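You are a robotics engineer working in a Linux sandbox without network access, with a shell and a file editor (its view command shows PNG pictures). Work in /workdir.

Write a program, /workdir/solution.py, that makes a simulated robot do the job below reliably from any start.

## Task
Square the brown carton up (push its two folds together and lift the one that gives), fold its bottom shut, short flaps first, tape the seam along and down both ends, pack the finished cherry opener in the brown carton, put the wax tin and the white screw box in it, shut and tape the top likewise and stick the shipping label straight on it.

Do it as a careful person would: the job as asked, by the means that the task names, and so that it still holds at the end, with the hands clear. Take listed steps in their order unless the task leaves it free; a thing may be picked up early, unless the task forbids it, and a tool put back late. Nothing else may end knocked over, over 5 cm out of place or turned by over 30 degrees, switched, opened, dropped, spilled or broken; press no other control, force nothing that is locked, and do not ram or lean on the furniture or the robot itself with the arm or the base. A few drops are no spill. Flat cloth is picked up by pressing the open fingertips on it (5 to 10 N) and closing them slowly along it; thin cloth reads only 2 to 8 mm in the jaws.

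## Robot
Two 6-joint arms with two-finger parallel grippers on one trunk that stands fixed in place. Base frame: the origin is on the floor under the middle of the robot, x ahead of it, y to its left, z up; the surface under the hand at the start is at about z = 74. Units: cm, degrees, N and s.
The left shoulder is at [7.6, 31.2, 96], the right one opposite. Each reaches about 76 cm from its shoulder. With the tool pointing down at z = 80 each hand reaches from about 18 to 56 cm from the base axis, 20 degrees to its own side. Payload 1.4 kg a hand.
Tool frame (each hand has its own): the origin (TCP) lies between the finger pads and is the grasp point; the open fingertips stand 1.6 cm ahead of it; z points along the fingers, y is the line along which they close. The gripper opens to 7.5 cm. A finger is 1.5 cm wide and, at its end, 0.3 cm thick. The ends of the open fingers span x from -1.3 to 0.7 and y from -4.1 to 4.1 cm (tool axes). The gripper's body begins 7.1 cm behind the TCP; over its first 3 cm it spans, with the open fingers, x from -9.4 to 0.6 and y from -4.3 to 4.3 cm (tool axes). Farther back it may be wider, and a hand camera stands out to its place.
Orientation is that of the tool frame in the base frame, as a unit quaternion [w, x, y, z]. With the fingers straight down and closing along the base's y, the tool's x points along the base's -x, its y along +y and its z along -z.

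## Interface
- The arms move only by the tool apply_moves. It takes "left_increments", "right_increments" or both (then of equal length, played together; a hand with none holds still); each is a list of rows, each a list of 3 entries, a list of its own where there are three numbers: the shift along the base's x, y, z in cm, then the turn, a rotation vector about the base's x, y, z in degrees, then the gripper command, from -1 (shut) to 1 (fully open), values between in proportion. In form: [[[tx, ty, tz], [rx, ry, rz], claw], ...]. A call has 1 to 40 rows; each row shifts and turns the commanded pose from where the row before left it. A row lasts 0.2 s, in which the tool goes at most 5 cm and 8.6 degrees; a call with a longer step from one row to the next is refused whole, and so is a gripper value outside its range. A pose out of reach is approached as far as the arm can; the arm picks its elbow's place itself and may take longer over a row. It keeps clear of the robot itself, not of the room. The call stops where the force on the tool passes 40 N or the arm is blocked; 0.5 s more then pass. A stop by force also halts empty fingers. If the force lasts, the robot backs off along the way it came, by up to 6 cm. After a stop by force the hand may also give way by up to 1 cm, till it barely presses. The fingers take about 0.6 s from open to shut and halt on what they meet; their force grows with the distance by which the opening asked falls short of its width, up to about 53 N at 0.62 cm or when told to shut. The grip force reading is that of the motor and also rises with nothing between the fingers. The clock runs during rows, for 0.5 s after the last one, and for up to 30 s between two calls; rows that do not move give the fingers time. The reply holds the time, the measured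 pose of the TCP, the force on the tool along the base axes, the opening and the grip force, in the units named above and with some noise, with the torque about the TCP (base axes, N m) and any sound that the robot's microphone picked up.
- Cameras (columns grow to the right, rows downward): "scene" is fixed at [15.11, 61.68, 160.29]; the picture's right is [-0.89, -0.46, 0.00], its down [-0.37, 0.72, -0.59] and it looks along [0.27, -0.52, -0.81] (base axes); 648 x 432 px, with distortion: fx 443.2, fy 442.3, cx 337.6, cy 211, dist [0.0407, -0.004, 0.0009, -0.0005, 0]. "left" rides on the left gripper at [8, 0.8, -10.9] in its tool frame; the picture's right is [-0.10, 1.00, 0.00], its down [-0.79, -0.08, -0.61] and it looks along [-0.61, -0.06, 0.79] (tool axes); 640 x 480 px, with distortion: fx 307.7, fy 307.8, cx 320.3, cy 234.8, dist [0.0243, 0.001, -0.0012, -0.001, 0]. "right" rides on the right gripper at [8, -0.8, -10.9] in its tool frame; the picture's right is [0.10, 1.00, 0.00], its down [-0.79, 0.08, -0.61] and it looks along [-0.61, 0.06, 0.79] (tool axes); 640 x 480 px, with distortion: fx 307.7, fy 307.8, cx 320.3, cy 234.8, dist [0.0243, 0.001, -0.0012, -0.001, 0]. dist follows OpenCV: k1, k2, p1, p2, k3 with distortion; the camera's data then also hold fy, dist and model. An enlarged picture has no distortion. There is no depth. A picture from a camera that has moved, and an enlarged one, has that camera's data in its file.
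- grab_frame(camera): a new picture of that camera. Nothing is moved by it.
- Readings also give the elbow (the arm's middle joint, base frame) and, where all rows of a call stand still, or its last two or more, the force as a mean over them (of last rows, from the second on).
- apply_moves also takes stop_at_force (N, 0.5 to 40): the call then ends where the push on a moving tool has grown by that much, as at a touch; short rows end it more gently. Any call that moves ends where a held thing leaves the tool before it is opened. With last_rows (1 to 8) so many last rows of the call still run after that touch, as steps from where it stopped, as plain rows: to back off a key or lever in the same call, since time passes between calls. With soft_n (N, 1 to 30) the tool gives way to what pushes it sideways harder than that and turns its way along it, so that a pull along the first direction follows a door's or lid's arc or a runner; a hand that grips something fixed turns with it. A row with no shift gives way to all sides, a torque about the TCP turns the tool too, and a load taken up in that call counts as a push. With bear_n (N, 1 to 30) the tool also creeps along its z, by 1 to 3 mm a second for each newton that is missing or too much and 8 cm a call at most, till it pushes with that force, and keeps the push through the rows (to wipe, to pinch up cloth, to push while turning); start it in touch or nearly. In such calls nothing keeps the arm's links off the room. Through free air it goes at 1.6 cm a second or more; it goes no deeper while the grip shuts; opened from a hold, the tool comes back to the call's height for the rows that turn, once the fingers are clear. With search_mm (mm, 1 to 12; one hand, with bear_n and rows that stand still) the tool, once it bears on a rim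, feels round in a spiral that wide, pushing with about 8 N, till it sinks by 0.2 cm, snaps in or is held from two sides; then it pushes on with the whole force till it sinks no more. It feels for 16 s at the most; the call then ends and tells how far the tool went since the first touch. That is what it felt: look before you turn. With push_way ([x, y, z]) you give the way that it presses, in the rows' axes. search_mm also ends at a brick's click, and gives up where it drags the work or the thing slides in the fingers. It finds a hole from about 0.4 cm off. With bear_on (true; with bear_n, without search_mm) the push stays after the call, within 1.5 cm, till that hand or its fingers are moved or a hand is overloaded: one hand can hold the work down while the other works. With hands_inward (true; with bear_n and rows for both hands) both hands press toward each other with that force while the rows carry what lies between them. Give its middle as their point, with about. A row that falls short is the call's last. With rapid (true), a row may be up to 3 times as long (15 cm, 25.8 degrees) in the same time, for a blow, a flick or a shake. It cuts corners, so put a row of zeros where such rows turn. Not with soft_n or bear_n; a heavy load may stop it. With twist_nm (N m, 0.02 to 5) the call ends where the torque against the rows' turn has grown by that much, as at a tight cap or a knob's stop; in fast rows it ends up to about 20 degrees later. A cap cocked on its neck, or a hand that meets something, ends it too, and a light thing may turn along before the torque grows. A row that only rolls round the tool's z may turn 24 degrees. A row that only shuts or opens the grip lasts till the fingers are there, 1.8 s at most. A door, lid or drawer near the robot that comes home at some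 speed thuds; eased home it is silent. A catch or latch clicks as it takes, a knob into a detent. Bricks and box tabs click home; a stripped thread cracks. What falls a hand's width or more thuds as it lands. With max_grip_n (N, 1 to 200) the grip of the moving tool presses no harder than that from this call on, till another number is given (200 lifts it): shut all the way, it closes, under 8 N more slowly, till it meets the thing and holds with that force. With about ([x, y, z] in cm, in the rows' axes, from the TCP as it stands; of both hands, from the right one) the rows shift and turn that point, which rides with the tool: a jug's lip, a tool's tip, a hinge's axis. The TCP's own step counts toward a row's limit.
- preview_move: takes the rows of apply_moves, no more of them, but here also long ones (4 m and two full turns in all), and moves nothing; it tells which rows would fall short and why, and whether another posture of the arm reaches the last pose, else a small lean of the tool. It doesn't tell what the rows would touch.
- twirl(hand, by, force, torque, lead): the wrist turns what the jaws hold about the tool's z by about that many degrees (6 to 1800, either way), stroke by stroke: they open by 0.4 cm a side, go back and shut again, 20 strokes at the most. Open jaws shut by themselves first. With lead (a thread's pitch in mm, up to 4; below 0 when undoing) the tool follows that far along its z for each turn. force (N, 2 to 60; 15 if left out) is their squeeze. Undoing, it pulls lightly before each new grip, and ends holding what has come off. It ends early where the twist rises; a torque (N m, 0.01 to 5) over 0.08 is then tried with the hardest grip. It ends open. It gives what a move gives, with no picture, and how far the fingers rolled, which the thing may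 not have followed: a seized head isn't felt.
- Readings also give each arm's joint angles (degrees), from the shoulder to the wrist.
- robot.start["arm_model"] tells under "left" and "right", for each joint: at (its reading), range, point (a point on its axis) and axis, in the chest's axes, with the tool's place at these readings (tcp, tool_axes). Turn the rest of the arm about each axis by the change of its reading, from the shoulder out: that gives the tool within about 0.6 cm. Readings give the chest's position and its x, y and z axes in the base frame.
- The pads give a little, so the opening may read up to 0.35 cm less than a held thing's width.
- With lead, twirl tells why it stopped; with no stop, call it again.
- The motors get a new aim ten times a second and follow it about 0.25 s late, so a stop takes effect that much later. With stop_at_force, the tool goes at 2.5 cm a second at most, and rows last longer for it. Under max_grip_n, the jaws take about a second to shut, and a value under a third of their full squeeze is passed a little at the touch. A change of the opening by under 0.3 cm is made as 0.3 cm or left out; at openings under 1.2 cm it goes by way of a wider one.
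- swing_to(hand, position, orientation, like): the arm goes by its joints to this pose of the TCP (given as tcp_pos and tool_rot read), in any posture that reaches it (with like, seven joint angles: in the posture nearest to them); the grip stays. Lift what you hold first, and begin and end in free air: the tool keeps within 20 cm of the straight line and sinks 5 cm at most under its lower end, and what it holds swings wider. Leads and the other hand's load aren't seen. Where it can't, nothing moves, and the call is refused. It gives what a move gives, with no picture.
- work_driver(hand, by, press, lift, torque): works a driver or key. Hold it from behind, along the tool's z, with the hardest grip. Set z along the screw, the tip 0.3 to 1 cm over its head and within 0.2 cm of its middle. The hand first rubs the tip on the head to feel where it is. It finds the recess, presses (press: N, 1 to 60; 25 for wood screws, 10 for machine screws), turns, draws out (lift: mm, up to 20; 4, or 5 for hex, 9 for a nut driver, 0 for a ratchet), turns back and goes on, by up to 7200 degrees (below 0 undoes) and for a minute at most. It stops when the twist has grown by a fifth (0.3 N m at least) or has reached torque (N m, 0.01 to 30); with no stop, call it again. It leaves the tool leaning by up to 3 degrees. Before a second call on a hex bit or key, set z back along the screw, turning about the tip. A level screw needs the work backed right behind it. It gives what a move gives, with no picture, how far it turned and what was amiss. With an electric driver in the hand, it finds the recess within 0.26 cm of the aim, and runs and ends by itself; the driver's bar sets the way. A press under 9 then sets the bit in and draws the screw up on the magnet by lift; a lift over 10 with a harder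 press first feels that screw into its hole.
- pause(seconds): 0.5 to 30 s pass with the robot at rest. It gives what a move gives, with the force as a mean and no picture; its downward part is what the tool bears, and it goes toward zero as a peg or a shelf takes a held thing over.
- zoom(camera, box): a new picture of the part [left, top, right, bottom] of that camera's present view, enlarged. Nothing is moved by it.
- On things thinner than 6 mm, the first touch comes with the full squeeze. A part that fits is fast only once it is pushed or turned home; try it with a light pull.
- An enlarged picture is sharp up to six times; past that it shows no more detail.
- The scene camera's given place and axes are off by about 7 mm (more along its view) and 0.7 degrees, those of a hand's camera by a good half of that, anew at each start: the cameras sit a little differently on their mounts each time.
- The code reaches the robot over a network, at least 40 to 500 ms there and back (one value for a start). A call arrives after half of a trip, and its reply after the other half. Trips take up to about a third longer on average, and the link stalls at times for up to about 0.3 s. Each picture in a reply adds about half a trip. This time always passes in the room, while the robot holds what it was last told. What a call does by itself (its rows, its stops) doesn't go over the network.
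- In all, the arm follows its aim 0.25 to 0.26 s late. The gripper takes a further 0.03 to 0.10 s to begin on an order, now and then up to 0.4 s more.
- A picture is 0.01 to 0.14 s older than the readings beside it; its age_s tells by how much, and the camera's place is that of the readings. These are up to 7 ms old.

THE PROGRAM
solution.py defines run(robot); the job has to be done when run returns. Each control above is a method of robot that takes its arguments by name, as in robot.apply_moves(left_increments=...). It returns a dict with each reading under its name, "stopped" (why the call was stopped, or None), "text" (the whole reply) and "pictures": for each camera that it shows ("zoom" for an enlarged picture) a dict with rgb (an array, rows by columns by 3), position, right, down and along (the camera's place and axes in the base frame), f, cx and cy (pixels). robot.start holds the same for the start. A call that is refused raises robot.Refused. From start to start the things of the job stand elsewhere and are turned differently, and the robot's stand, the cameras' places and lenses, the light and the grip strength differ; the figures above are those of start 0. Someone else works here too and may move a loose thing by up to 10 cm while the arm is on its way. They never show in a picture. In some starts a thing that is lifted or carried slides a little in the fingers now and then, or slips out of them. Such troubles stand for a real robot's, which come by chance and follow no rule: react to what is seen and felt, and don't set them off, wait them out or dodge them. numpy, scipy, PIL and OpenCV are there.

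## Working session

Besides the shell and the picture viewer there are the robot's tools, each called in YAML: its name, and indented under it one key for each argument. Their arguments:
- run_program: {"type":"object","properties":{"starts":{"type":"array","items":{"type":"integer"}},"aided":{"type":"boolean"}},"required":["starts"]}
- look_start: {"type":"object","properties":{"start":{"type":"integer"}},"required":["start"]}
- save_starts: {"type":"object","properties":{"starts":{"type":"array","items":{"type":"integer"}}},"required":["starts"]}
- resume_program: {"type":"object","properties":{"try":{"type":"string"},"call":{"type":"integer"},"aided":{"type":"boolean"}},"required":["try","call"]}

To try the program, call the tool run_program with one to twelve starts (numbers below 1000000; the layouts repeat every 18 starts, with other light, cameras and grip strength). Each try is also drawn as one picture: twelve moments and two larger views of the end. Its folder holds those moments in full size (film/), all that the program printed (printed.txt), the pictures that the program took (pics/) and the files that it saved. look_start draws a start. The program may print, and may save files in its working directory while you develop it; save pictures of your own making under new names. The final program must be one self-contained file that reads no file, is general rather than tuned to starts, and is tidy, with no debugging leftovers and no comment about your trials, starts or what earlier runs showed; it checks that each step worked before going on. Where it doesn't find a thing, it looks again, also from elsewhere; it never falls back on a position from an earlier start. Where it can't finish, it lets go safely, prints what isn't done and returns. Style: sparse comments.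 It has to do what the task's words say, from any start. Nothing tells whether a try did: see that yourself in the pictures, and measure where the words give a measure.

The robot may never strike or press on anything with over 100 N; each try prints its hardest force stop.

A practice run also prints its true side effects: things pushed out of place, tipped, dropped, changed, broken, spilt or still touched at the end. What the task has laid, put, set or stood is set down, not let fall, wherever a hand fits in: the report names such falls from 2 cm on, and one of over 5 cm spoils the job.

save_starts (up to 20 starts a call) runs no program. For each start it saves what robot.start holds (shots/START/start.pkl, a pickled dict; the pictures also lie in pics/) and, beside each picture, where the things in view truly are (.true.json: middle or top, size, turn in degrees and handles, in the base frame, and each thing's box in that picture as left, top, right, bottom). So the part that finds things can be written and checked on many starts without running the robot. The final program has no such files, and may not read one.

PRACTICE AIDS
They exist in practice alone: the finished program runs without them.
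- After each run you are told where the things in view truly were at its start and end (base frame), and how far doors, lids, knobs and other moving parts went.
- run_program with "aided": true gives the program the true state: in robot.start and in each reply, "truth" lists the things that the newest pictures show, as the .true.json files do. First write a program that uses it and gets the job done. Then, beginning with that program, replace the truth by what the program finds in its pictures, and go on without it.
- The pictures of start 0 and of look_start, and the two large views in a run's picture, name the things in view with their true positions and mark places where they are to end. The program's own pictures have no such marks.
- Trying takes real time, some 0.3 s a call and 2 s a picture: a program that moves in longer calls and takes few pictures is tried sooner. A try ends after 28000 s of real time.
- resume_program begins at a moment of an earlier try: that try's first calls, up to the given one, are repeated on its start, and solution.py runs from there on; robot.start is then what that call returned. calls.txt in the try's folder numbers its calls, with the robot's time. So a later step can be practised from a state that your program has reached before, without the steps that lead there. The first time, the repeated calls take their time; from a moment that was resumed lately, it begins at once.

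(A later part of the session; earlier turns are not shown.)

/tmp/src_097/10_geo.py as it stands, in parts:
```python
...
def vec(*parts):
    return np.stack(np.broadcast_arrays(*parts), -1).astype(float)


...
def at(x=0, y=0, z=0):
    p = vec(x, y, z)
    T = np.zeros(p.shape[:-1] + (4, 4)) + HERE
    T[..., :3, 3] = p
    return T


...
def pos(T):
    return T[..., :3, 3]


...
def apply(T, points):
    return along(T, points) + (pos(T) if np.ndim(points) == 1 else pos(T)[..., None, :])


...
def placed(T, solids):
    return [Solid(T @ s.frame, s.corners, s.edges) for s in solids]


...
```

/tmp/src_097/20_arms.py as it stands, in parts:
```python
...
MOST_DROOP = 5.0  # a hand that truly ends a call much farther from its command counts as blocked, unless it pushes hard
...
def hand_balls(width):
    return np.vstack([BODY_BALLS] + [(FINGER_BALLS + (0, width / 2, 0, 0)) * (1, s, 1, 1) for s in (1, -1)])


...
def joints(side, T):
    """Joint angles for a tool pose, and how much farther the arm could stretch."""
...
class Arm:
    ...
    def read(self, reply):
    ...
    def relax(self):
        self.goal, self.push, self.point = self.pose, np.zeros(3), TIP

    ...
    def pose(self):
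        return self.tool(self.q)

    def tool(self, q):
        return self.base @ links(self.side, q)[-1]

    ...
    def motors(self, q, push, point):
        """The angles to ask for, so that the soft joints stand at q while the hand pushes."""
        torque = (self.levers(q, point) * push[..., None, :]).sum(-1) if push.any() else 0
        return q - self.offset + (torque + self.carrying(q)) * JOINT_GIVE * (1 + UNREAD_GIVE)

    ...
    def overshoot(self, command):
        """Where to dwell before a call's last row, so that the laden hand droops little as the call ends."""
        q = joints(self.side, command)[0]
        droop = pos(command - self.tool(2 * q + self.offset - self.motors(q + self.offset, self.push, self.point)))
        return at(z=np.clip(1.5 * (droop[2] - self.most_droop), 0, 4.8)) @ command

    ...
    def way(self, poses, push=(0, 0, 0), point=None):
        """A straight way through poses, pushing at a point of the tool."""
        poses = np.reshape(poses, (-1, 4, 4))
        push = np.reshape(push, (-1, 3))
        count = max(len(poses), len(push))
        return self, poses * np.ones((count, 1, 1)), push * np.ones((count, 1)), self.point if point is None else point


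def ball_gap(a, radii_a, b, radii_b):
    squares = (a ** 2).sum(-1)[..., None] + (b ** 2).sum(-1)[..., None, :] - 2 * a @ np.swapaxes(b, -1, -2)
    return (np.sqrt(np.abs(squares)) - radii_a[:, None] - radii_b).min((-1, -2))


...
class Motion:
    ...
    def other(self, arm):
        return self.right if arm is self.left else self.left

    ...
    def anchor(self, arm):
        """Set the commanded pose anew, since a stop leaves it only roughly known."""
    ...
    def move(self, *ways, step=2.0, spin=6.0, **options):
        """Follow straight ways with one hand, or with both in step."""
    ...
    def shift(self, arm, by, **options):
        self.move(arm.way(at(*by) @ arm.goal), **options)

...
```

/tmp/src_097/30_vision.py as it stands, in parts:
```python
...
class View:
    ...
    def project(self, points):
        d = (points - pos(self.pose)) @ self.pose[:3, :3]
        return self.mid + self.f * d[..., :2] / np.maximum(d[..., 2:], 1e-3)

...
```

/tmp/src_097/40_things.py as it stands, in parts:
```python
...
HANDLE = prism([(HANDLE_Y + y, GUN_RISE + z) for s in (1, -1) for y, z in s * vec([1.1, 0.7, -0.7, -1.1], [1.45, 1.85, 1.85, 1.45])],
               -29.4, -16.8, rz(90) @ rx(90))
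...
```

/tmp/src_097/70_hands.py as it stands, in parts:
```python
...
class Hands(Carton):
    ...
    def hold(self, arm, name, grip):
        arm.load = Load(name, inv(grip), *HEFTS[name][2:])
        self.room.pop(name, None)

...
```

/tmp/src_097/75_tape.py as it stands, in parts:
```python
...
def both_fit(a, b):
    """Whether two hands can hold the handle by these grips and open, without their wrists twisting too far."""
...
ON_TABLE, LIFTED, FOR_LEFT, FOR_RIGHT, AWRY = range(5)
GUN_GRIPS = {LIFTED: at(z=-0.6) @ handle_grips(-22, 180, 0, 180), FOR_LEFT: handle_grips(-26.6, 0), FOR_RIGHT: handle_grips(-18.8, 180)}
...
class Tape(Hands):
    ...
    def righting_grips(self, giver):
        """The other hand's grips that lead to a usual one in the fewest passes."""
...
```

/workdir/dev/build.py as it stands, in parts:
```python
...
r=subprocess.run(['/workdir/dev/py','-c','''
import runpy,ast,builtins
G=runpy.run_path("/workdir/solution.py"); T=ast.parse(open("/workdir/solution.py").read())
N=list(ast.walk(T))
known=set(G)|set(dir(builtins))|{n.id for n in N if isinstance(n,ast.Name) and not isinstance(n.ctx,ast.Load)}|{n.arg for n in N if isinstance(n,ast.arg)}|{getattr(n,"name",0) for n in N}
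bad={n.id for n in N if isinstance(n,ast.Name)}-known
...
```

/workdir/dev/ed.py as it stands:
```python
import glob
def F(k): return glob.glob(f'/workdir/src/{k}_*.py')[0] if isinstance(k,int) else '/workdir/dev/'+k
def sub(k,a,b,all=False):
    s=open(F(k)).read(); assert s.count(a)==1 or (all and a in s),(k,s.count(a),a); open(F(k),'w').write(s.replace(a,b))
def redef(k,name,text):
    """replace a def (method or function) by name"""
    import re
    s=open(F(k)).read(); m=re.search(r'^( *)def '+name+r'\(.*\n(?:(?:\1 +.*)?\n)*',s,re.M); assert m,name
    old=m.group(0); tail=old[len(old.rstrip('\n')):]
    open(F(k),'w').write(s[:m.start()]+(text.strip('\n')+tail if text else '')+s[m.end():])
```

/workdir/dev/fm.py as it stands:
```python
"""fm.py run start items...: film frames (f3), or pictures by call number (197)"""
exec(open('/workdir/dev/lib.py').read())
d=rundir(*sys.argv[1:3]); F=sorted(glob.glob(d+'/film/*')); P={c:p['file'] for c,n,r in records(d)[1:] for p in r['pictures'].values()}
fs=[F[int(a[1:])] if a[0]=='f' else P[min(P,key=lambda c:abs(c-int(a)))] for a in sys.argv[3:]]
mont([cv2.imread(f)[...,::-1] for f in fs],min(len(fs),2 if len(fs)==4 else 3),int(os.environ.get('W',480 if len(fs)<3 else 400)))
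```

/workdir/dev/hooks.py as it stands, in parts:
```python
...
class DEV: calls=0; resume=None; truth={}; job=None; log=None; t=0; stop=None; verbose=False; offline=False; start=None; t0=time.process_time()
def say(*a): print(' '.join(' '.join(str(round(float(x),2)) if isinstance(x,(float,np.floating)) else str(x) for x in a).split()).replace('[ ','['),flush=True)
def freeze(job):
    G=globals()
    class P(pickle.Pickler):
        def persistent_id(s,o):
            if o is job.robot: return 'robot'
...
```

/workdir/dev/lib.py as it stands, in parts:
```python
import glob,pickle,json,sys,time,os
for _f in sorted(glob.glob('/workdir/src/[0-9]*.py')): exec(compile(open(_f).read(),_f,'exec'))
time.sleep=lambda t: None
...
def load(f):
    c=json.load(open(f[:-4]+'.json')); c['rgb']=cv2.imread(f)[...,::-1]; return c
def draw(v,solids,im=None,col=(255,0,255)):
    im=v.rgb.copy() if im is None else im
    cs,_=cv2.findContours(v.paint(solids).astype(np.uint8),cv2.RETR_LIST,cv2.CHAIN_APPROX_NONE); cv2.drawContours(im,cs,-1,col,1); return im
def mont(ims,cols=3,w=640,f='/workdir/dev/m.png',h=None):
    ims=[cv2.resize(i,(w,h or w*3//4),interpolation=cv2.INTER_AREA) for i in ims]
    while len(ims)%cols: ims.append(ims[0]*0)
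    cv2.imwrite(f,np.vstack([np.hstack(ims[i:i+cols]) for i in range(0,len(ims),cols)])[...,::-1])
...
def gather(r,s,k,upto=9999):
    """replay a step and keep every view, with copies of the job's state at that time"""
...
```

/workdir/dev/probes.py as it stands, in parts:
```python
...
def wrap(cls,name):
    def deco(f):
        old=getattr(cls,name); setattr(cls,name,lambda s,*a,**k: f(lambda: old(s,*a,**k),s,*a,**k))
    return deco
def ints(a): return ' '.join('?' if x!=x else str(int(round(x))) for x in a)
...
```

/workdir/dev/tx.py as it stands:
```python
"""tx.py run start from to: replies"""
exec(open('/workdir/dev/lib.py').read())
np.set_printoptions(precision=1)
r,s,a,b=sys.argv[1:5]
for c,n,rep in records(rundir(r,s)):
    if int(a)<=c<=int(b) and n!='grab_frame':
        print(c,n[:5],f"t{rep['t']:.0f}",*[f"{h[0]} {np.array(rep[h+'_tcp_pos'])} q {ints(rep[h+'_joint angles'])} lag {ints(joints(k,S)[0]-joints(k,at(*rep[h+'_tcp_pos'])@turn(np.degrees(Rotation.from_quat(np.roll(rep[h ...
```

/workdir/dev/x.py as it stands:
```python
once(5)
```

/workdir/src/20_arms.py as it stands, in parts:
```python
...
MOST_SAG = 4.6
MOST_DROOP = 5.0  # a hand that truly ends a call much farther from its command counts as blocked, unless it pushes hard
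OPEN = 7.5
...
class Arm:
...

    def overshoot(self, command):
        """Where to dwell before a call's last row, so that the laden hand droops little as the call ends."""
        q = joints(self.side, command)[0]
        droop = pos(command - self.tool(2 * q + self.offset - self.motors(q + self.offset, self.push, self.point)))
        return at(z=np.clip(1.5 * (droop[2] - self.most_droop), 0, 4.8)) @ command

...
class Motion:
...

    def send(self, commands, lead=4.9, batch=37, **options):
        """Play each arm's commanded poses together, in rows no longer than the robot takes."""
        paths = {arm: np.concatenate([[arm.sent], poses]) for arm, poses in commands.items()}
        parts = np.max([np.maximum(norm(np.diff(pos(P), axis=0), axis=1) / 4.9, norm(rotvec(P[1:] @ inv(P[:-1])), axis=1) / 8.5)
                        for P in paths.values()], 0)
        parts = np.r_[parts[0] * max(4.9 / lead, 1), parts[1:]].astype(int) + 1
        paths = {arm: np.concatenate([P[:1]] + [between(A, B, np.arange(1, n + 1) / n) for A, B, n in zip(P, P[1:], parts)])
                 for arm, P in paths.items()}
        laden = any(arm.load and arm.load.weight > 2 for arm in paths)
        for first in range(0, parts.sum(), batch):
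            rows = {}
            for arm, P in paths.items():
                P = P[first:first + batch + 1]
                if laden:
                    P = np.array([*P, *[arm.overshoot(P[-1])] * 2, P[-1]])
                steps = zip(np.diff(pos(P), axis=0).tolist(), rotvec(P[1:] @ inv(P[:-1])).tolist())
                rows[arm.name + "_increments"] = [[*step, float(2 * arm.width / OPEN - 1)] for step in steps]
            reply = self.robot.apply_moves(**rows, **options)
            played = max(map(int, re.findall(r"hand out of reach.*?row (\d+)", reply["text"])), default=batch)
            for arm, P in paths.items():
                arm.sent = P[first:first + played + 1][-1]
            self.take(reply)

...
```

```bash
cd /workdir; cat runs/099*/printed.txt | cut -c1-250
```

```text
swing None [30.86, 21.4, 130.68]
overx | stopped in row 4 B F4.5 dt3.0 [0.2 -0.3 -3.1] | stopped in row 4 B F3.6 dt3.1 [-0. 0.3 -2.7] | stopped in row 4 B F6.8 dt3.1 [0. -0.2 -3.5]
overx0 | stopped in row 5 B F3.6 dt3.3 [-0.2 0. -2.9] | ok F4.8 dt2.8 [-0.2 0.1 0.2] | stopped in row 5 B F3.2 dt3.3 [0.3 -0.3 -3.3]
overx00 | ok F3.9 dt3.0 [-0. -0. 0.2] | ok F2.8 dt2.9 [0.1 0. -0.1] | ok F3.7 dt3.0 [-0.1 -0.1 -0.1]
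overx+tiny | ok F4.1 dt2.8 [-0. 0.1 -0.1] | ok F3.1 dt2.8 [0. -0.2 0.4] | stopped in row 5 B F3.1 dt3.3 [-0.1 -0.2 -3.3]
down0.3 | stopped in row 1 B F3.2 dt2.5 [-0.1 0.1 -3. ] | stopped in row 1 B F3.0 dt2.5 [-0.1 -0. -3.1] | stopped in row 1 B F3.4 dt2.5 [-0.1 0. -3.2]
down0.6 | stopped in row 1 B F3.6 dt2.5 [-0. 0.1 -3.4] | stopped in row 1 B F3.8 dt2.5 [-0. -0. -3.7] | stopped in row 1 B F7.1 dt2.5 [0.2 -0.1 -3.5]
down1 | stopped in row 1 B F7.2 dt2.5 [-0.1 -0.1 -3.8] | stopped in row 1 B F3.3 dt2.5 [-0. 0. -4.3] | stopped in row 1 B F3.1 dt2.5 [0. -0.1 -4.3]
down2 | stopped in row 1 B F4.3 dt2.5 [0.1 -0.1 -5.5] | stopped in row 1 B F3.1 dt2.5 [0.1 0. -5.8] | stopped in row 1 B F3.4 dt2.5 [0.2 0.1 -5.8]
up4 | ok F8.7 dt2.0 [0.1 -0. 4.1] | ok F8.9 dt2.0 [-0.2 0.2 5. ] | ok F7.9 dt2.0 [-0.5 0.1 5.1]
side4 | ok F4.7 dt1.9 [0.1 4.1 0.3] | ok F4.2 dt2.0 [0.3 4.2 -0.2] | stopped in row 1 B F3.1 dt2.5 [0.4 4.2 -3.2]
side4+0 | ok F3.6 dt2.2 [0.3 4. -0.2] | ok F3.3 dt2.2 [0.1 4.2 0.3] | stopped in row 2 B F4.1 dt2.7 [0.2 4.1 -3. ]
rot | ok F8.2 dt2.2 [-0.3 0. 0.3] | ok F8.2 dt2.0 [-0.6 0.2 0.4] | ok F6.8 dt2.0 [-0.3 0.1 0.4]
downs+0 | stopped in row 4 B F3.0 dt3.1 [-0.7 0.2 -12.5] | stopped in row 4 B F3.6 dt3.1 [-0.2 0.2 -12.8] | stopped in row 4 B F3.7 dt3.0 [-0.1 -0.1 -13.2]
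ups+0 | ok F6.4 dt2.4 [0.2 -0.3 9.6] | ok F7.3 dt2.4 [-0. 0.2 9.2] | ok F5.5 dt2.4 [-0.5 -0.1 9.8]
slowdowns+0 | stopped in row 13B F3.2 dt4.9 [-0.3 0.1 -11.6] | stopped in row 13B F2.5 dt4.9 [0. 0. -12.5] | stopped in row 13B F4.2 dt4.9 [-0.2 0. -12.6]
still12 | ok F4.7 dt4.2 [-0. -0.1 -0.1] | ok F4.7 dt4.2 [0. 0. 0.] | ok F4.0 dt4.2 [0. 0. -0.]
                                                                                                                                                                                                                                                          
```

```bash
cd /workdir && cat > /tmp/e.py <<'E'
exec(open('/workdir/dev/ed.py').read())
redef(20,'overshoot','''    def closing(self, command):
        """A call's last commands: a hand that droops ends with a short lift, which the joints' friction shows as force."""
        q = joints(self.side, command)[0]
        droop = pos(command - self.tool(2 * q + self.offset - self.motors(q + self.offset, self.push, self.point)))
        return at(z=vec(-0.6, -0.6, 0.6) * (norm(droop) > self.most_droop and droop[2] > 2)) @ command
''')
sub(20,'''MOST_DROOP = 5.0  # a hand that truly ends a call much farther from its command counts as blocked, unless it pushes hard''','''MOST_DROOP = 4.5  # a hand that ends a call much farther from its command, and reads little force, counts as blocked''')
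sub(20,'''            rows = {}
            for arm, P in paths.items():
                P = P[first:first + batch + 1]
                if laden:
                    P = np.array([*P, *[arm.overshoot(P[-1])] * 2, P[-1]])
''','''            rows, asked = {}, {}
            for arm, P in paths.items():
                P = P[first:first + batch + 1]
                P = asked[arm] = np.array([*[arm.sent] * bool(first), *P, *arm.closing(P[-1])]) if laden else P
''')
sub(20,'''default=batch)
            for arm, P in paths.items():
                arm.sent = P[first:first + played + 1][-1]''','''default=-1)
            for arm, P in asked.items():
                arm.sent = P[played]''')
sub(20,'batch=37','batch=36')
E
python3 /tmp/e.py
cat > dev/x4.py <<'E'
def start(job,k):
    a,b=job.arms; R=job.robot
    job.hold(a,'gun',GUN_GRIPS[FOR_LEFT]); a.width=0; b.width=6.2
    for arm in job.arms: arm.sent=None; arm.read(R.start); arm.relax(); job.anchor(arm); arm.most_droop=MOST_DROOP
    job.shift(b,vec(0,-8,12)); P=at(3,2,3)@a.goal; out=[]
    @wrap(Job,'take')
    def _(go,s,r): DEV.F=norm(r['left_force']); go()
    for i in range(45):
        try:
            job.move(a.way(at(*job.random.uniform(-4,4,3)*(1 if i%3 else 0))@P if i%5 else at(z=-.3)@a.goal),step=(.7,2,4)[i%4%3]); out.append(f'{DEV.F:.1f}/{(a.pose-a.goal)[2,3]:.1f}')
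        except Trouble as e: out.append('B'); job.anchor(a)
    say(*out); job.bare={n:np.ones(9,bool) for n in('left','right')}; return 5
DEV.start=start
E
python3 dev/build.py x.py x4.py from=97:118:5 stop=6
```

```text
resume 097_start118 call 158
2235 lines
```

resume_program:
  try: "097_start118"
  call: 202
  aided: true

```text
start 118: the program ran to its end; ended at 458 s after 2 calls; force stops 0; side effects: tape gun is still touched; picture: runs/100_start118/film.png
truly, at the start (base frame, cm): brown carton middle [35.7, -8.3, 74.2], turned -96.0 degrees; finished cherry opener middle [31.1, 21.9, 76.0], turned -179.0 degrees; brown carton inside top [30.3, -7.8, 82.6], turned -96.0 degrees; wax tin middle [50.5, 25.0, 75.1], turned 150.0 degrees; white screw box middle [62.9, 28.1, 75.0], turned 23.0 degrees; shipping label middle [65.0, -45.5, 81.5], turned -81.0 degrees; brown carton back wall middle [34.1, -24.7, 75.1], turned to 178.0 degrees (shut 90.0, open 0.0); brown carton back top flap middle [44.3, -25.7, 75.1], turned to 0.0 degrees (shut 90.0, open 0.0); brown carton back bottom flap middle [23.9, -23.7, 75.1], turned to 0.0 degrees (shut 90.0, open 0.0); brown carton front top flap middle [45.9, -9.3, 74.2], turned to 0.0 degrees (shut 90.0, open 0.0); brown carton front bottom flap middle [25.5, -7.3, 74.2], turned to 0.0 degrees (shut 90.0, open 0.0); brown carton left wall middle [36.3, -1.6, 74.9], turned to 2.0 degrees (shut 90.0, open 0.0); brown carton left bottom flap middle [26.5, -0.6, 74.9], turned to 0.0 degrees (shut 90.0, open 0.0); brown carton left top flap middle [46.2, -2.6, 74.9], turned to 0.0 degrees (shut 90.0, open 0.0); leaflet middle [64.5, -11.6, 87.3], turned -97.0 degrees; blue tape gun middle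 [35.4, -47.6, 76.9], turned 10.0 degrees
truly, at the end (base frame, cm): brown carton middle [24.2, -2.5, 88.4], turned -91.0 degrees; finished cherry opener middle [31.1, 21.9, 76.0], turned -179.0 degrees; brown carton inside top [32.6, -2.7, 93.9], turned -91.0 degrees; wax tin middle [50.5, 25.0, 75.1], turned 150.0 degrees; white screw box middle [62.9, 28.1, 75.0], turned 23.0 degrees; shipping label middle [65.0, -45.5, 81.5], turned -81.0 degrees; brown carton front bottom flap middle [27.6, -2.6, 97.0], turned to 53.4 degrees (shut 90.0, open 0.0); brown carton back bottom flap middle [37.7, -3.0, 97.0], turned to 53.3 degrees (shut 90.0, open 0.0); brown carton right bottom flap middle [32.4, -13.8, 93.5], turned to 98.2 degrees (shut 90.0, open 0.0); blue tape gun middle [31.6, 22.6, 112.0], turned -110.0 degrees; brown carton back wall middle [41.1, -3.1, 88.4], turned to 90.6 degrees (shut 90.0, open 0.0); brown carton right wall middle [32.3, -18.0, 88.4], turned to 89.4 degrees (shut 90.0, open 0.0); brown carton left bottom flap middle [32.9, 8.2, 93.6], turned to 96.3 degrees (shut 90.0, open 0.0); brown carton left wall middle [33.0, 12.4, 88.4], turned to 89.4 degrees (shut 90.0, open 0.0); brown carton front top flap middle [24.4, -2.5, 78.1], turned to 2.0 degrees (shut 90.0, open 0.0); brown carton back top flap middle [41.0, -3.1, 78.1], turned to 0.6 degrees (shut 90.0, open 0.0)
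truly, parts that move: brown carton back wall turns from 90 (shut) to 0 (open) degrees: 178 at the start, 90.6 to 178 on the way, 90.6 at the end; brown carton back top flap turns from 90 (shut) to 0 (open) degrees: 0 at the start, 0 to 0.6 on the way, 0.6 at the end; brown carton back bottom flap turns from 90 (shut) to 0 (open) degrees: 0 at the start, 0 to 53.3 on the way, 53.3 at the end; brown carton front top flap turns from 90 (shut) to 0 (open) degrees: 0 at the start, 0 to 2 on the way, 2 at the end; brown carton front bottom flap turns from 90 (shut) to 0 (open) degrees: 0 at the start, 0 to 53.4 on the way, 53.4 at the end; brown carton left wall turns from 90 (shut) to 0 (open) degrees: 2 at the start, 2 to 89.4 on the way, 89.4 at the end; brown carton left bottom flap turns from 90 (shut) to 0 (open) degrees: 0 at the start, 0 to 96.3 on the way, 96.3 at the end; brown carton left top flap turns from 90 (shut) to 0 (open) degrees: 0 at the start, 0 to 0 on the way, 0 at the end
```

```bash
cd /workdir; cat runs/100*/printed.txt | cut -c1-450; echo ---113; sed -n '/== 8/,/== 9/p;/== 12/,$p' runs/097_start113/printed.txt | cut -c1-170; dev/py dev/tx.py 97 113 574 586 l | cut -c1-200
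```

```text
Traceback (most recent call last):
  File "solution.py", line 2110, in run
    if DEV.start: k=DEV.start(job,k)
                    ~~~~~~~~~^^^^^^^
  File "solution.py", line 2225, in start
    job.shift(b,vec(0,-8,12)); P=at(3,2,3)@a.goal; out=[]
    ~~~~~~~~~^^^^^^^^^^^^^^^^
  File "solution.py", line 407, in shift
    self.move(arm.way(at(*by) @ arm.goal), **options)
    ~~~~~~~~~^^^^^^^^^^^^^^^^^^^^^^^^^^^^^^^^^^^^^^^^
  File "solution.py", line 397, in move
    raise Trouble(f"the {arm.name} hand cannot reach its way")
<run_path>.Trouble: the right hand cannot reach its way

                                                                                                                                                                                                                                                                                                                                                                                                                                                                  
---113
== 8 put the tin in #389 t963 cpu35
#391 locate tin 0.5,-0.2,0
#393 locate tin 0.7,-0.2,0
#398 picked tin l t40 y0 w4.89 -1 0 2 [-0.1 0.1 -1. ]
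#402 see k-1 [37.3 -0. 0.1] 90 0 -1 2 -1 d [0.1 0.1 0.1] m0.99/1 | e [-0.1 0.1 -0.2] 90 1 0 1 0 tilt 90
#415 packed [0. -2.2 2.6] 0 [0.1 -2.2 3.7] yaw -52 tilt 0 age 0
== 9 put the screw box in #416 t1021 cpu37
== 12 tape the top #526 t1275 cpu44
#534 see k-1 [37.4 -0. -0.1] 90 53 98 54 90 d [-0. -0.1 -0.1] m0.95/1 | e [-0.1 0.1 -0.5] 90 54 97 53 90 tilt 90
#534 tape _________ _________
#545 see k-1 [40.9 4.1 0. ] 90 53 98 54 90 d [-0.1 0.1 0. ] m0.90/1 | e [-0.2 0.2 -0.3] 90 54 97 53 90 tilt 90
#547 locate gun -0.4,-0.3,-0
#552 picked gun r t0 y0 w2.18 0 0 4 [-0.4 0. -0.6]
#556 load r [-0.5 -0. -0.1] [0.1 -0.1 1.1] m0.78 roller [0. 7.1 24.4] e [0.7 -0.7 -0.6]
#568 see k-1 [40.9 3.8 0.2] 90 54 98 53 90 d [-0. -0.3 0.2] m0.98/1 | e [-0.2 -0.1 -0.1] 90 54 97 53 90 tilt 90
#572 load l [-0.5 -0.8 -1.5] [-0.2 0.7 0.1] m0.57 roller [-1.5 18.3 3.8] e [0.1 0.1 0.4]
#583 stopped in row 16 (left hand): the held thing left the tool; the comma rip, snap send<move<rips<<lambda>
#583 strip left R.
#583 !! stopped in row 16 (left hand): the held thing left the tool; the commanded pose is now the measured one move<rips<seek_seam<lay_strip<tape_seam
#591 locate gun False
#593 locate gun False
#595 locate gun False
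#597 locate gun False
#599 locate gun False
#601 locate gun False
#603 locate gun False
#603 !! the gun was not found find<tape_seam
#610 locate gun False
#612 locate gun -0.7,-0.0,-1
#620 see k-1 [41.1 4.2 0.4] 90 53 98 53 90 d [0.2 0.4 0.1] m0.98/1 | e [0. 0.2 -0.5] 90 54 97 53 90 tilt 90
#620 tape _________ _________
#622 locate gun -0.4,0.3,-0
#627 picked gun l t0 y-180 w2.18 0 0 2 [-0.1 -0.3 -0.5]
#631 load l [0.1 -0.4 -0.2] [0.1 -1.4 -0.3] m0.90 roller [-9.1 -10.3 14.5] e [0.2 0.1 0.5]
#634 !! the gun is not between the fingers grasp<hand_over<bring_gun<tape_seam
#641 load l [0.1 0.2 -0.4] [-0. -1.5 -0.1] m0.73 roller [-16.4 -6.2 4.4] e [0.1 -0.1 0.4]
#642 !! the right hand meets something settle<grasp<hand_over<bring_gun<tape_seam
#649 load l [0. -0.2 0. ] [-0.1 -1.9 0.5] m0.87 roller [-16.2 2. 5.5] e [0.2 0.2 0.3]
#654 !! the gun is not between the fingers grasp<hand_over<bring_gun<tape_seam
#661 load l [-0.1 0. -0.1] [-0.1 -3. -0.2] m0.73 roller [-14.6 1.6 5.2] e [0.4 -0.7 0.4]
#663 !! the right hand meets something settle<grasp<hand_over<bring_gun<tape_seam
                                                                                                                                                                          
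574 apply t1378 l [ 41.3  28.1 117.6] q 6 -37 0 132 -8 97 2 lag 1 -2 -2 -4 -1 0 F 1 0 -3 o2.18 g59 |  
575 apply t1379 l [ 41.3  28.1 117.6] q 6 -37 0 132 -8 97 2 lag 1 -2 -2 -4 -1 0 F 1 -1 -3 o2.18 g59 |  
576 apply t1380 l [ 41.3  28.1 117.5] q 6 -37 0 132 -8 97 2 lag 1 -2 -2 -4 -1 0 F 2 0 -4 o2.18 g59 |  
577 apply t1384 l [ 41.3  28.1 117.5] q 6 -37 0 132 -8 97 2 lag 1 -2 -2 -4 -1 0 F 0 1 -3 o2.18 g59 |  
578 apply t1387 l [ 42.8  27.4 107.8] q 7 -30 0 152 -36 98 2 lag 1 -2 -1 -4 0 0 F -1 0 0 o2.18 g59 |  
579 apply t1389 l [ 42.7  27.7 108. ] q 6 -31 0 152 -35 97 2 lag 0 -2 -1 -4 0 0 F 3 -2 0 o2.18 g59 |  
580 apply t1392 l [ 42.6  26.2 107.9] q 11 -30 0 152 -35 102 2 lag 1 -2 -1 -4 -1 0 F 0 -1 0 o2.18 g59 |  rip
581 apply t1396 l [ 42.7  26.2 107.9] q 11 -30 0 152 -35 102 2 lag 0 -2 -1 -4 0 0 F 0 -1 -1 o2.18 g59 |  
582 apply t1400 l [ 42.6  26.2 110.1] q 11 -32 0 148 -28 102 2 lag 1 -2 -1 -4 -1 0 F 1 0 -1 o2.18 g59 |  
583 apply t1405 l [ 43.8  25.8 111.3] q 11 -28 0 149 -42 101 3 lag 1 -3 -5 8 0 1 F 0 0 0 o0.0 g45 | stopped in row 16 (left hand): the held thing left the tool; the commanded pose is now the measured 
584 apply t1406 l [ 43.8  26.1 111.3] q 10 -28 0 149 -41 100 3 lag 0 0 0 0 0 0 F 0 0 0 o2.0 g0 |  
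585 swing t1407 l [ 43.6  26.3 111.5] q 10 -28 0 149 -41 100 3 lag 0 0 0 0 0 0 F 1 -1 0 o2.0 g0 |  
586 apply t1409 l [ 43.6  26.3 111.5] q 10 -28 0 149 -41 100 3 lag 0 0 0 0 0 0 F 0 -1 0 o2.0 g0 |  
```

```bash
cd /workdir && sed -i 's/job.shift(b,vec(0,-8,12));/job.shift(b,vec(0,-4,5)); job.rest(b);/' dev/x4.py && python3 dev/build.py x.py x4.py from=97:118:5 stop=6
```

```text
resume 097_start118 call 158
2235 lines
```

resume_program:
  try: "097_start118"
  call: 202
  aided: true

```text
start 118: the program ran to its end; ended at 801 s after 157 calls; force stops 0; side effects: none; picture: runs/101_start118/film.png
truly, at the start (base frame, cm): brown carton middle [35.7, -8.3, 74.2], turned -96.0 degrees; finished cherry opener middle [31.1, 21.9, 76.0], turned -179.0 degrees; brown carton inside top [30.3, -7.8, 82.6], turned -96.0 degrees; wax tin middle [50.5, 25.0, 75.1], turned 150.0 degrees; white screw box middle [62.9, 28.1, 75.0], turned 23.0 degrees; shipping label middle [65.0, -45.5, 81.5], turned -81.0 degrees; brown carton back wall middle [34.1, -24.7, 75.1], turned to 178.0 degrees (shut 90.0, open 0.0); brown carton back top flap middle [44.3, -25.7, 75.1], turned to 0.0 degrees (shut 90.0, open 0.0); brown carton back bottom flap middle [23.9, -23.7, 75.1], turned to 0.0 degrees (shut 90.0, open 0.0); brown carton front top flap middle [45.9, -9.3, 74.2], turned to 0.0 degrees (shut 90.0, open 0.0); brown carton front bottom flap middle [25.5, -7.3, 74.2], turned to 0.0 degrees (shut 90.0, open 0.0); brown carton left wall middle [36.3, -1.6, 74.9], turned to 2.0 degrees (shut 90.0, open 0.0); brown carton left bottom flap middle [26.5, -0.6, 74.9], turned to 0.0 degrees (shut 90.0, open 0.0); brown carton left top flap middle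 [46.2, -2.6, 74.9], turned to 0.0 degrees (shut 90.0, open 0.0); leaflet middle [64.5, -11.6, 87.3], turned -97.0 degrees; blue tape gun middle [35.4, -47.6, 76.9], turned 10.0 degrees
truly, at the end (base frame, cm): brown carton middle [24.5, -2.5, 88.4], turned -91.0 degrees; finished cherry opener middle [31.1, 21.9, 76.0], turned -179.0 degrees; brown carton inside top [32.9, -2.7, 93.9], turned -91.0 degrees; wax tin middle [50.5, 25.0, 75.1], turned 150.0 degrees; white screw box middle [62.9, 28.1, 75.0], turned 23.0 degrees; shipping label middle [65.0, -45.5, 81.5], turned -81.0 degrees; brown carton left bottom flap middle [33.2, 8.2, 93.5], turned to 98.0 degrees (shut 90.0, open 0.0); brown carton right bottom flap middle [32.7, -13.8, 93.5], turned to 98.2 degrees (shut 90.0, open 0.0); brown carton left wall middle [33.3, 12.4, 88.4], turned to 89.3 degrees (shut 90.0, open 0.0); brown carton front bottom flap middle [28.7, -2.6, 94.4], turned to 90.7 degrees (shut 90.0, open 0.0); brown carton right wall middle [32.6, -18.0, 88.4], turned to 89.3 degrees (shut 90.0, open 0.0); brown carton back bottom flap middle [37.2, -3.0, 94.4], turned to 90.6 degrees (shut 90.0, open 0.0); brown carton back wall middle [41.4, -3.1, 88.4], turned to 90.7 degrees (shut 90.0, open 0.0); brown carton left top flap middle [33.3, 12.3, 78.5], turned to 1.0 degrees (shut 90.0, open 0.0); brown carton right top flap middle [32.5, -18.0, 78.5], turned to -0.0 degrees (shut 90.0, open 0.0); brown carton front top flap middle [24.5, -2.5, 78.1], turned to -0.1 degrees (shut 90.0, open 0.0)
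truly, parts that move: brown carton back wall turns from 90 (shut) to 0 (open) degrees: 178 at the start, 90.6 to 178 on the way, 90.7 at the end; brown carton back top flap turns from 90 (shut) to 0 (open) degrees: 0 at the start, 0 to 4.6 on the way, 2.2 at the end; brown carton back bottom flap turns from 90 (shut) to 0 (open) degrees: 0 at the start, 0 to 90.7 on the way, 90.6 at the end; brown carton front top flap turns from 90 (shut) to 0 (open) degrees: 0 at the start, -2.2 to 2 on the way, -0.1 at the end; brown carton front bottom flap turns from 90 (shut) to 0 (open) degrees: 0 at the start, 0 to 90.7 on the way, 90.7 at the end; brown carton left wall turns from 90 (shut) to 0 (open) degrees: 2 at the start, 2 to 89.4 on the way, 89.3 at the end; brown carton left bottom flap turns from 90 (shut) to 0 (open) degrees: 0 at the start, 0 to 98.4 on the way, 98 at the end; brown carton left top flap turns from 90 (shut) to 0 (open) degrees: 0 at the start, 0 to 1.2 on the way, 1 at the end
```

```bash
cd /workdir; cat runs/101*/printed.txt | cut -c1-450; dev/py dev/tx.py 97 113 629 642 | cut -c1-220; dev/py dev/fm.py 97 113 631 641 649 661 f-1 591
```

```text
#195 stopped in row 8 (left hand): the arm was blocked; the commanded pose <lambda><_<<lambda><send
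4.0/0.5 7.4/0.5 6.1/0.7 5.9/0.5 8.3/0.5 7.5/0.6 5.4/0.6 6.2/0.4 7.9/0.4 7.5/0.5 6.5/0.7 6.8/0.5 4.7/0.5 5.6/0.5 7.1/0.6 7.3/0.7 5.0/0.3 7.3/0.5 5.8/0.4 6.9/0.4 8.6/0.4 6.2/0.4 7.1/0.6 5.7/0.4 7.8/0.4 8.3/0.5 5.6/0.5 8.2/0.6 6.0/0.5 7.5/0.6 6.7/0.5 8.3/0.5 B 8.1/0.6 9.1/0.4 7.8/0.5 5.8/0.3 6.5/0.3 4.9/0.6 7.1/0.5 5.8/0.4 8.1/0.5 6.7/0.5 6.2/0.3 7.1/0.6
== 5 tape the bottom #208 t552 cpu0
#213 see k1 [31.8 -1.8 0.3] 90 55 96 52 98 d [-6.3 0.9 6.5] m0.94/4 | e [0.5 0.4 -0.2] 89 53 96 53 98 tilt 90
#217 load l [-0.5 -0.4 -0.7] [1. -0.7 0.6] m0.67 roller [7. 17.9 5. ] e [1.2 0. 0.1]
#226 rip, snap, rip <lambda><_<<lambda><send
#233 rip, rip <lambda><_<<lambda><send
#239 snap <lambda><_<<lambda><send
#239 strip left R.RRR.RRRRR
#242 load l [-0. 0.7 -0.7] [-0.1 -0.1 -0.6] m0.76 roller [-14.8 3.9 4.7] e [0.8 0.5 0.7]
#254 see k1 [32. -1.9 0.8] 90 6 90 95 90 d [0.3 -0.1 0.5] m1.02/1 | e [0.8 0.2 -0.3] 89 91 98 91 98 tilt 90
#258 load r [0.1 -0.1 -0.6] [0.4 -2.1 -0.7] m0.71 roller [-0.3 -19.1 4.1] e [0.2 -0.2 -0.1]
#267 rip, rip <lambda><_<<lambda><send
#268 rip, rip <lambda><_<<lambda><send
#279 snap <lambda><_<<lambda><send
#279 strip right R.RRRRRRRR
#282 load r [0.6 0.5 -0.1] [0.8 -1.5 -0.5] m1.02 roller [-20.5 3.9 4.7] e [0.6 0.5 -0.1]
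#292 load l [0.4 -0. -0.6] [-0. -3.5 -1.5] m0.80 roller [5.1 12. 12.2] e [1.1 -0.2 0.1]
#307 locate gun -0.1,0.4,1
#315 see k1 [32.1 -1.8 0.3] 90 90 90 90 90 d [0. 0.1 -0.4] m0.95/1 | e [0.5 0.4 -0.1] 89 91 98 91 98 tilt 90
#315 tape TTTTTTTTT TTTTTTTTT
halt at 6 #315 t801 cpu9
                                                                                                                                                                                                                                                                                                                                                                                                                                                                  
629 apply t1506 l [ 24.9  -1.5 123.3] q 41 -27 0 128 -32 47 -1 lag 0 -2 -1 -5 1 0 F 1 -1 -3 o2.18 g59 | r [ 35.3 -30.3 117.4] q 0 -25 0 94 54 91 -2 lag 0 0 0 0 0 0 F 1 0 2 o7.49 g0 |  
630 apply t1510 l [ 24.9  -1.5 123.3] q 41 -27 0 129 -32 47 -1 lag 0 -2 -1 -5 1 0 F 1 -1 -3 o2.18 g59 | r [ 24.1  -6.7 128.3] q 25 -15 0 72 62 26 -43 lag 0 0 0 0 0 0 F 0 0 -1 o6.01 g0 |  
632 apply t1513 l [ 24.9  -1.5 123.3] q 41 -27 0 129 -32 47 -1 lag 0 -1 -1 -6 1 0 F 2 0 -3 o2.18 g58 | r [ 23.4   0.2 127. ] q 42 -14 0 79 44 41 -31 lag 0 0 0 0 0 0 F 1 0 2 o6.01 g0 |  
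633 apply t1514 l [ 24.9  -1.5 123.2] q 41 -27 0 129 -32 47 -1 lag 0 -1 -1 -5 1 0 F 1 -1 -3 o2.18 g59 | r [ 23.8   0.5 126.7] q 42 -13 0 79 44 42 -30 lag 0 0 0 0 -1 0 F -2 -1 -5 o6.01 g0 |  
634 apply t1520 l [ 24.9  -1.5 123.3] q 41 -27 0 129 -32 47 -1 lag 0 -1 -1 -6 1 0 F 1 0 -3 o2.16 g59 | r [ 23.7   0.5 126.7] q 42 -13 0 79 44 42 -30 lag 0 0 0 0 0 0 F -1 0 -1 o4.97 g59 |  
635 apply t1521 l [ 25.   -1.6 123.1] q 41 -27 0 129 -31 47 -1 lag 0 -1 -2 -5 1 0 F 0 1 -4 o2.18 g59 | r [ 23.8   0.6 126.6] q 42 -13 0 79 44 42 -30 lag 0 0 0 0 0 0 F -1 0 0 o6.97 g0 |  
636 apply t1524 l [ 25.1   2.2 122.2] q 33 -32 0 134 -34 39 3 lag 0 -1 -1 -4 1 0 F 0 -2 -4 o2.18 g59 | r [ 23.8   0.6 126.6] q 42 -13 0 79 44 42 -30 lag 0 0 0 0 0 0 F -1 0 -1 o6.97 g0 |  
637 swing t1525 l [ 25.1   2.2 122.2] q 33 -32 0 134 -34 39 3 lag 0 -1 -1 -5 1 0 F 0 0 -3 o2.18 g59 | r [ 23.8   0.6 126.6] q 42 -13 0 79 44 42 -30 lag 0 0 0 0 0 0 F 0 0 -1 o6.97 g0 |  
638 swing t1526 l [ 25.1   2.2 122.2] q 33 -32 0 134 -34 39 3 lag 0 -1 -1 -5 1 0 F -1 -1 -4 o2.18 g59 | r [ 23.8   0.6 126.6] q 42 -13 0 79 44 42 -30 lag 0 0 0 0 0 0 F 0 0 -1 o6.97 g0 |  
639 apply t1540 l [ 22.4  -3.4 114.7] q 48 -27 0 131 -13 52 -4 lag 0 -1 -2 -4 0 0 F 0 2 -5 o2.18 g59 | r [ 23.8   0.6 126.6] q 42 -13 0 79 44 42 -30 lag 0 0 0 0 0 0 F 0 0 -1 o6.97 g0 |  
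640 apply t1545 l [ 22.4  -3.4 114.8] q 48 -27 0 131 -13 52 -4 lag 0 -1 -2 -4 0 0 F 1 1 -4 o2.18 g59 | r [ 22.4  -7.4 115.1] q 37 -17 0 89 71 50 -44 lag 0 0 0 0 0 0 F 2 0 4 o5.98 g0 |  
642 apply t1548 l [ 22.6  -3.  113.4] q 47 -27 0 131 -9 52 -4 lag -1 -1 -2 -8 0 0 F 0 10 -6 o2.18 g59 | r [ 22.7  -3.3 111.2] q 46 -15 0 97 57 59 -34 lag 2 1 1 -4 1 1 F 4 -13 6 o5.95 g0 |  
```

View /workdir/dev/m.png

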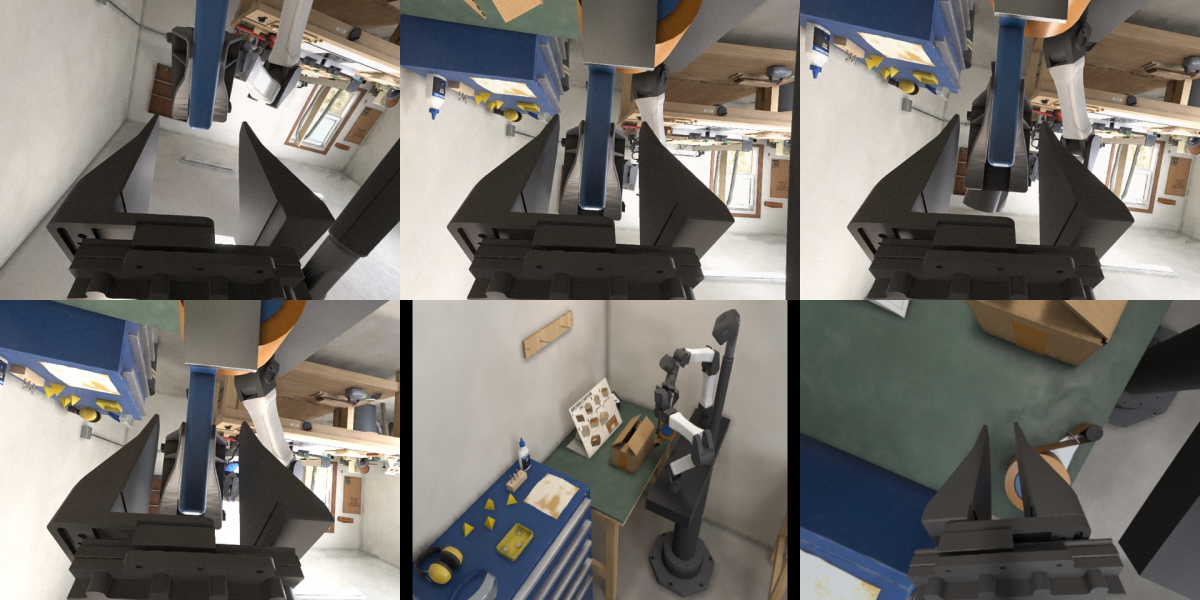

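```bash
cd /workdir && cat > /tmp/e.py <<'E'
exec(open('/workdir/dev/ed.py').read())
sub(20,'vec(-0.6, -0.6, 0.6)','vec(-1, -1, -1, 0.3)')
sub(20,'batch=36','batch=35')
sub('lib.py',"glob.glob('/workdir/src/[0-9]*.py')","glob.glob(os.environ.get('SRC','/workdir/src')+'/[0-9]*.py')")
E
python3 /tmp/e.py; cat > dev/t5.py <<'E'
exec(open('/workdir/dev/lib.py').read())
ims=[]
def d(g): return f'{pos(g)} z{ints(g[:3,2]*9)} x{ints(g[:3,0]*9)}'
@wrap(Job,'see_load')
def _(go,s,a,V):
    go(); DEV.v=V[0]; v=V[0]
    if DEV.calls>625:
        im=draw(v,placed(a.pose@a.load.pose,[HANDLE])); B=hand_balls(2.2); C=apply(a.pose,B[:,:3])
        for uv,r,z in zip(v.project(C)[9:],B[9:,3],((C-pos(v.pose))@v.pose[:3,2])[9:]): cv2.circle(im,(int(uv[0]),int(uv[1])),int(v.f*r/z),(0,255,0),1)
        ims.append(im[40:400,160:480])
@wrap(Job,'grasp')
def _(go,s,a,n):
    g=s.other(a)
    if g.load:
        A,B=inv(g.load.pose),inv(g.pose@g.load.pose)@a.goal; H=hand_balls(2.2)
        print(DEV.calls,'giver',d(A),'taker',d(B),both_fit(A,B),ball_gap(apply(A,H[:,:3]),H[:,3],apply(B,H[:,:3]),H[:,3]),len(s.righting_grips(g)))
    go()
j,V=gather(97,113,12)
mont(ims,4,320,h=360)
E
SRC=/tmp/src_097 dev/py dev/t5.py
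```

```text
557 giver [-22.    3.5   2.2] z0 0 -9 x-9 0 0 taker [-26.6   3.5   2.9] z0 0 9 x9 0 0 True 3.2034905638920916 1
632 giver [-22.6   3.    3. ] z0 0 -9 x9 0 0 taker [-26.6   3.4   2.9] z0 0 9 x9 0 0 False 0.4330558122409781 54
642 giver [-22.6   3.2   2.6] z0 0 -9 x9 0 0 taker [-20.3   3.5   2.2] z6 0 7 x7 0 -6 False -0.7641485115537812 54
650 giver [-22.6   3.    2.6] z1 0 -9 x9 0 1 taker [-22.6   3.4   2.9] z6 0 7 x7 0 -6 False -0.9880585455968387 54
662 giver [-22.5   3.1   2.5] z1 0 -9 x9 0 1 taker [-19.9   3.3   2.2] z6 0 7 x7 0 -6 False -0.8259484123672843 54
Stopped: the right hand meets something. Not done: tape the top; stick the label on.
```

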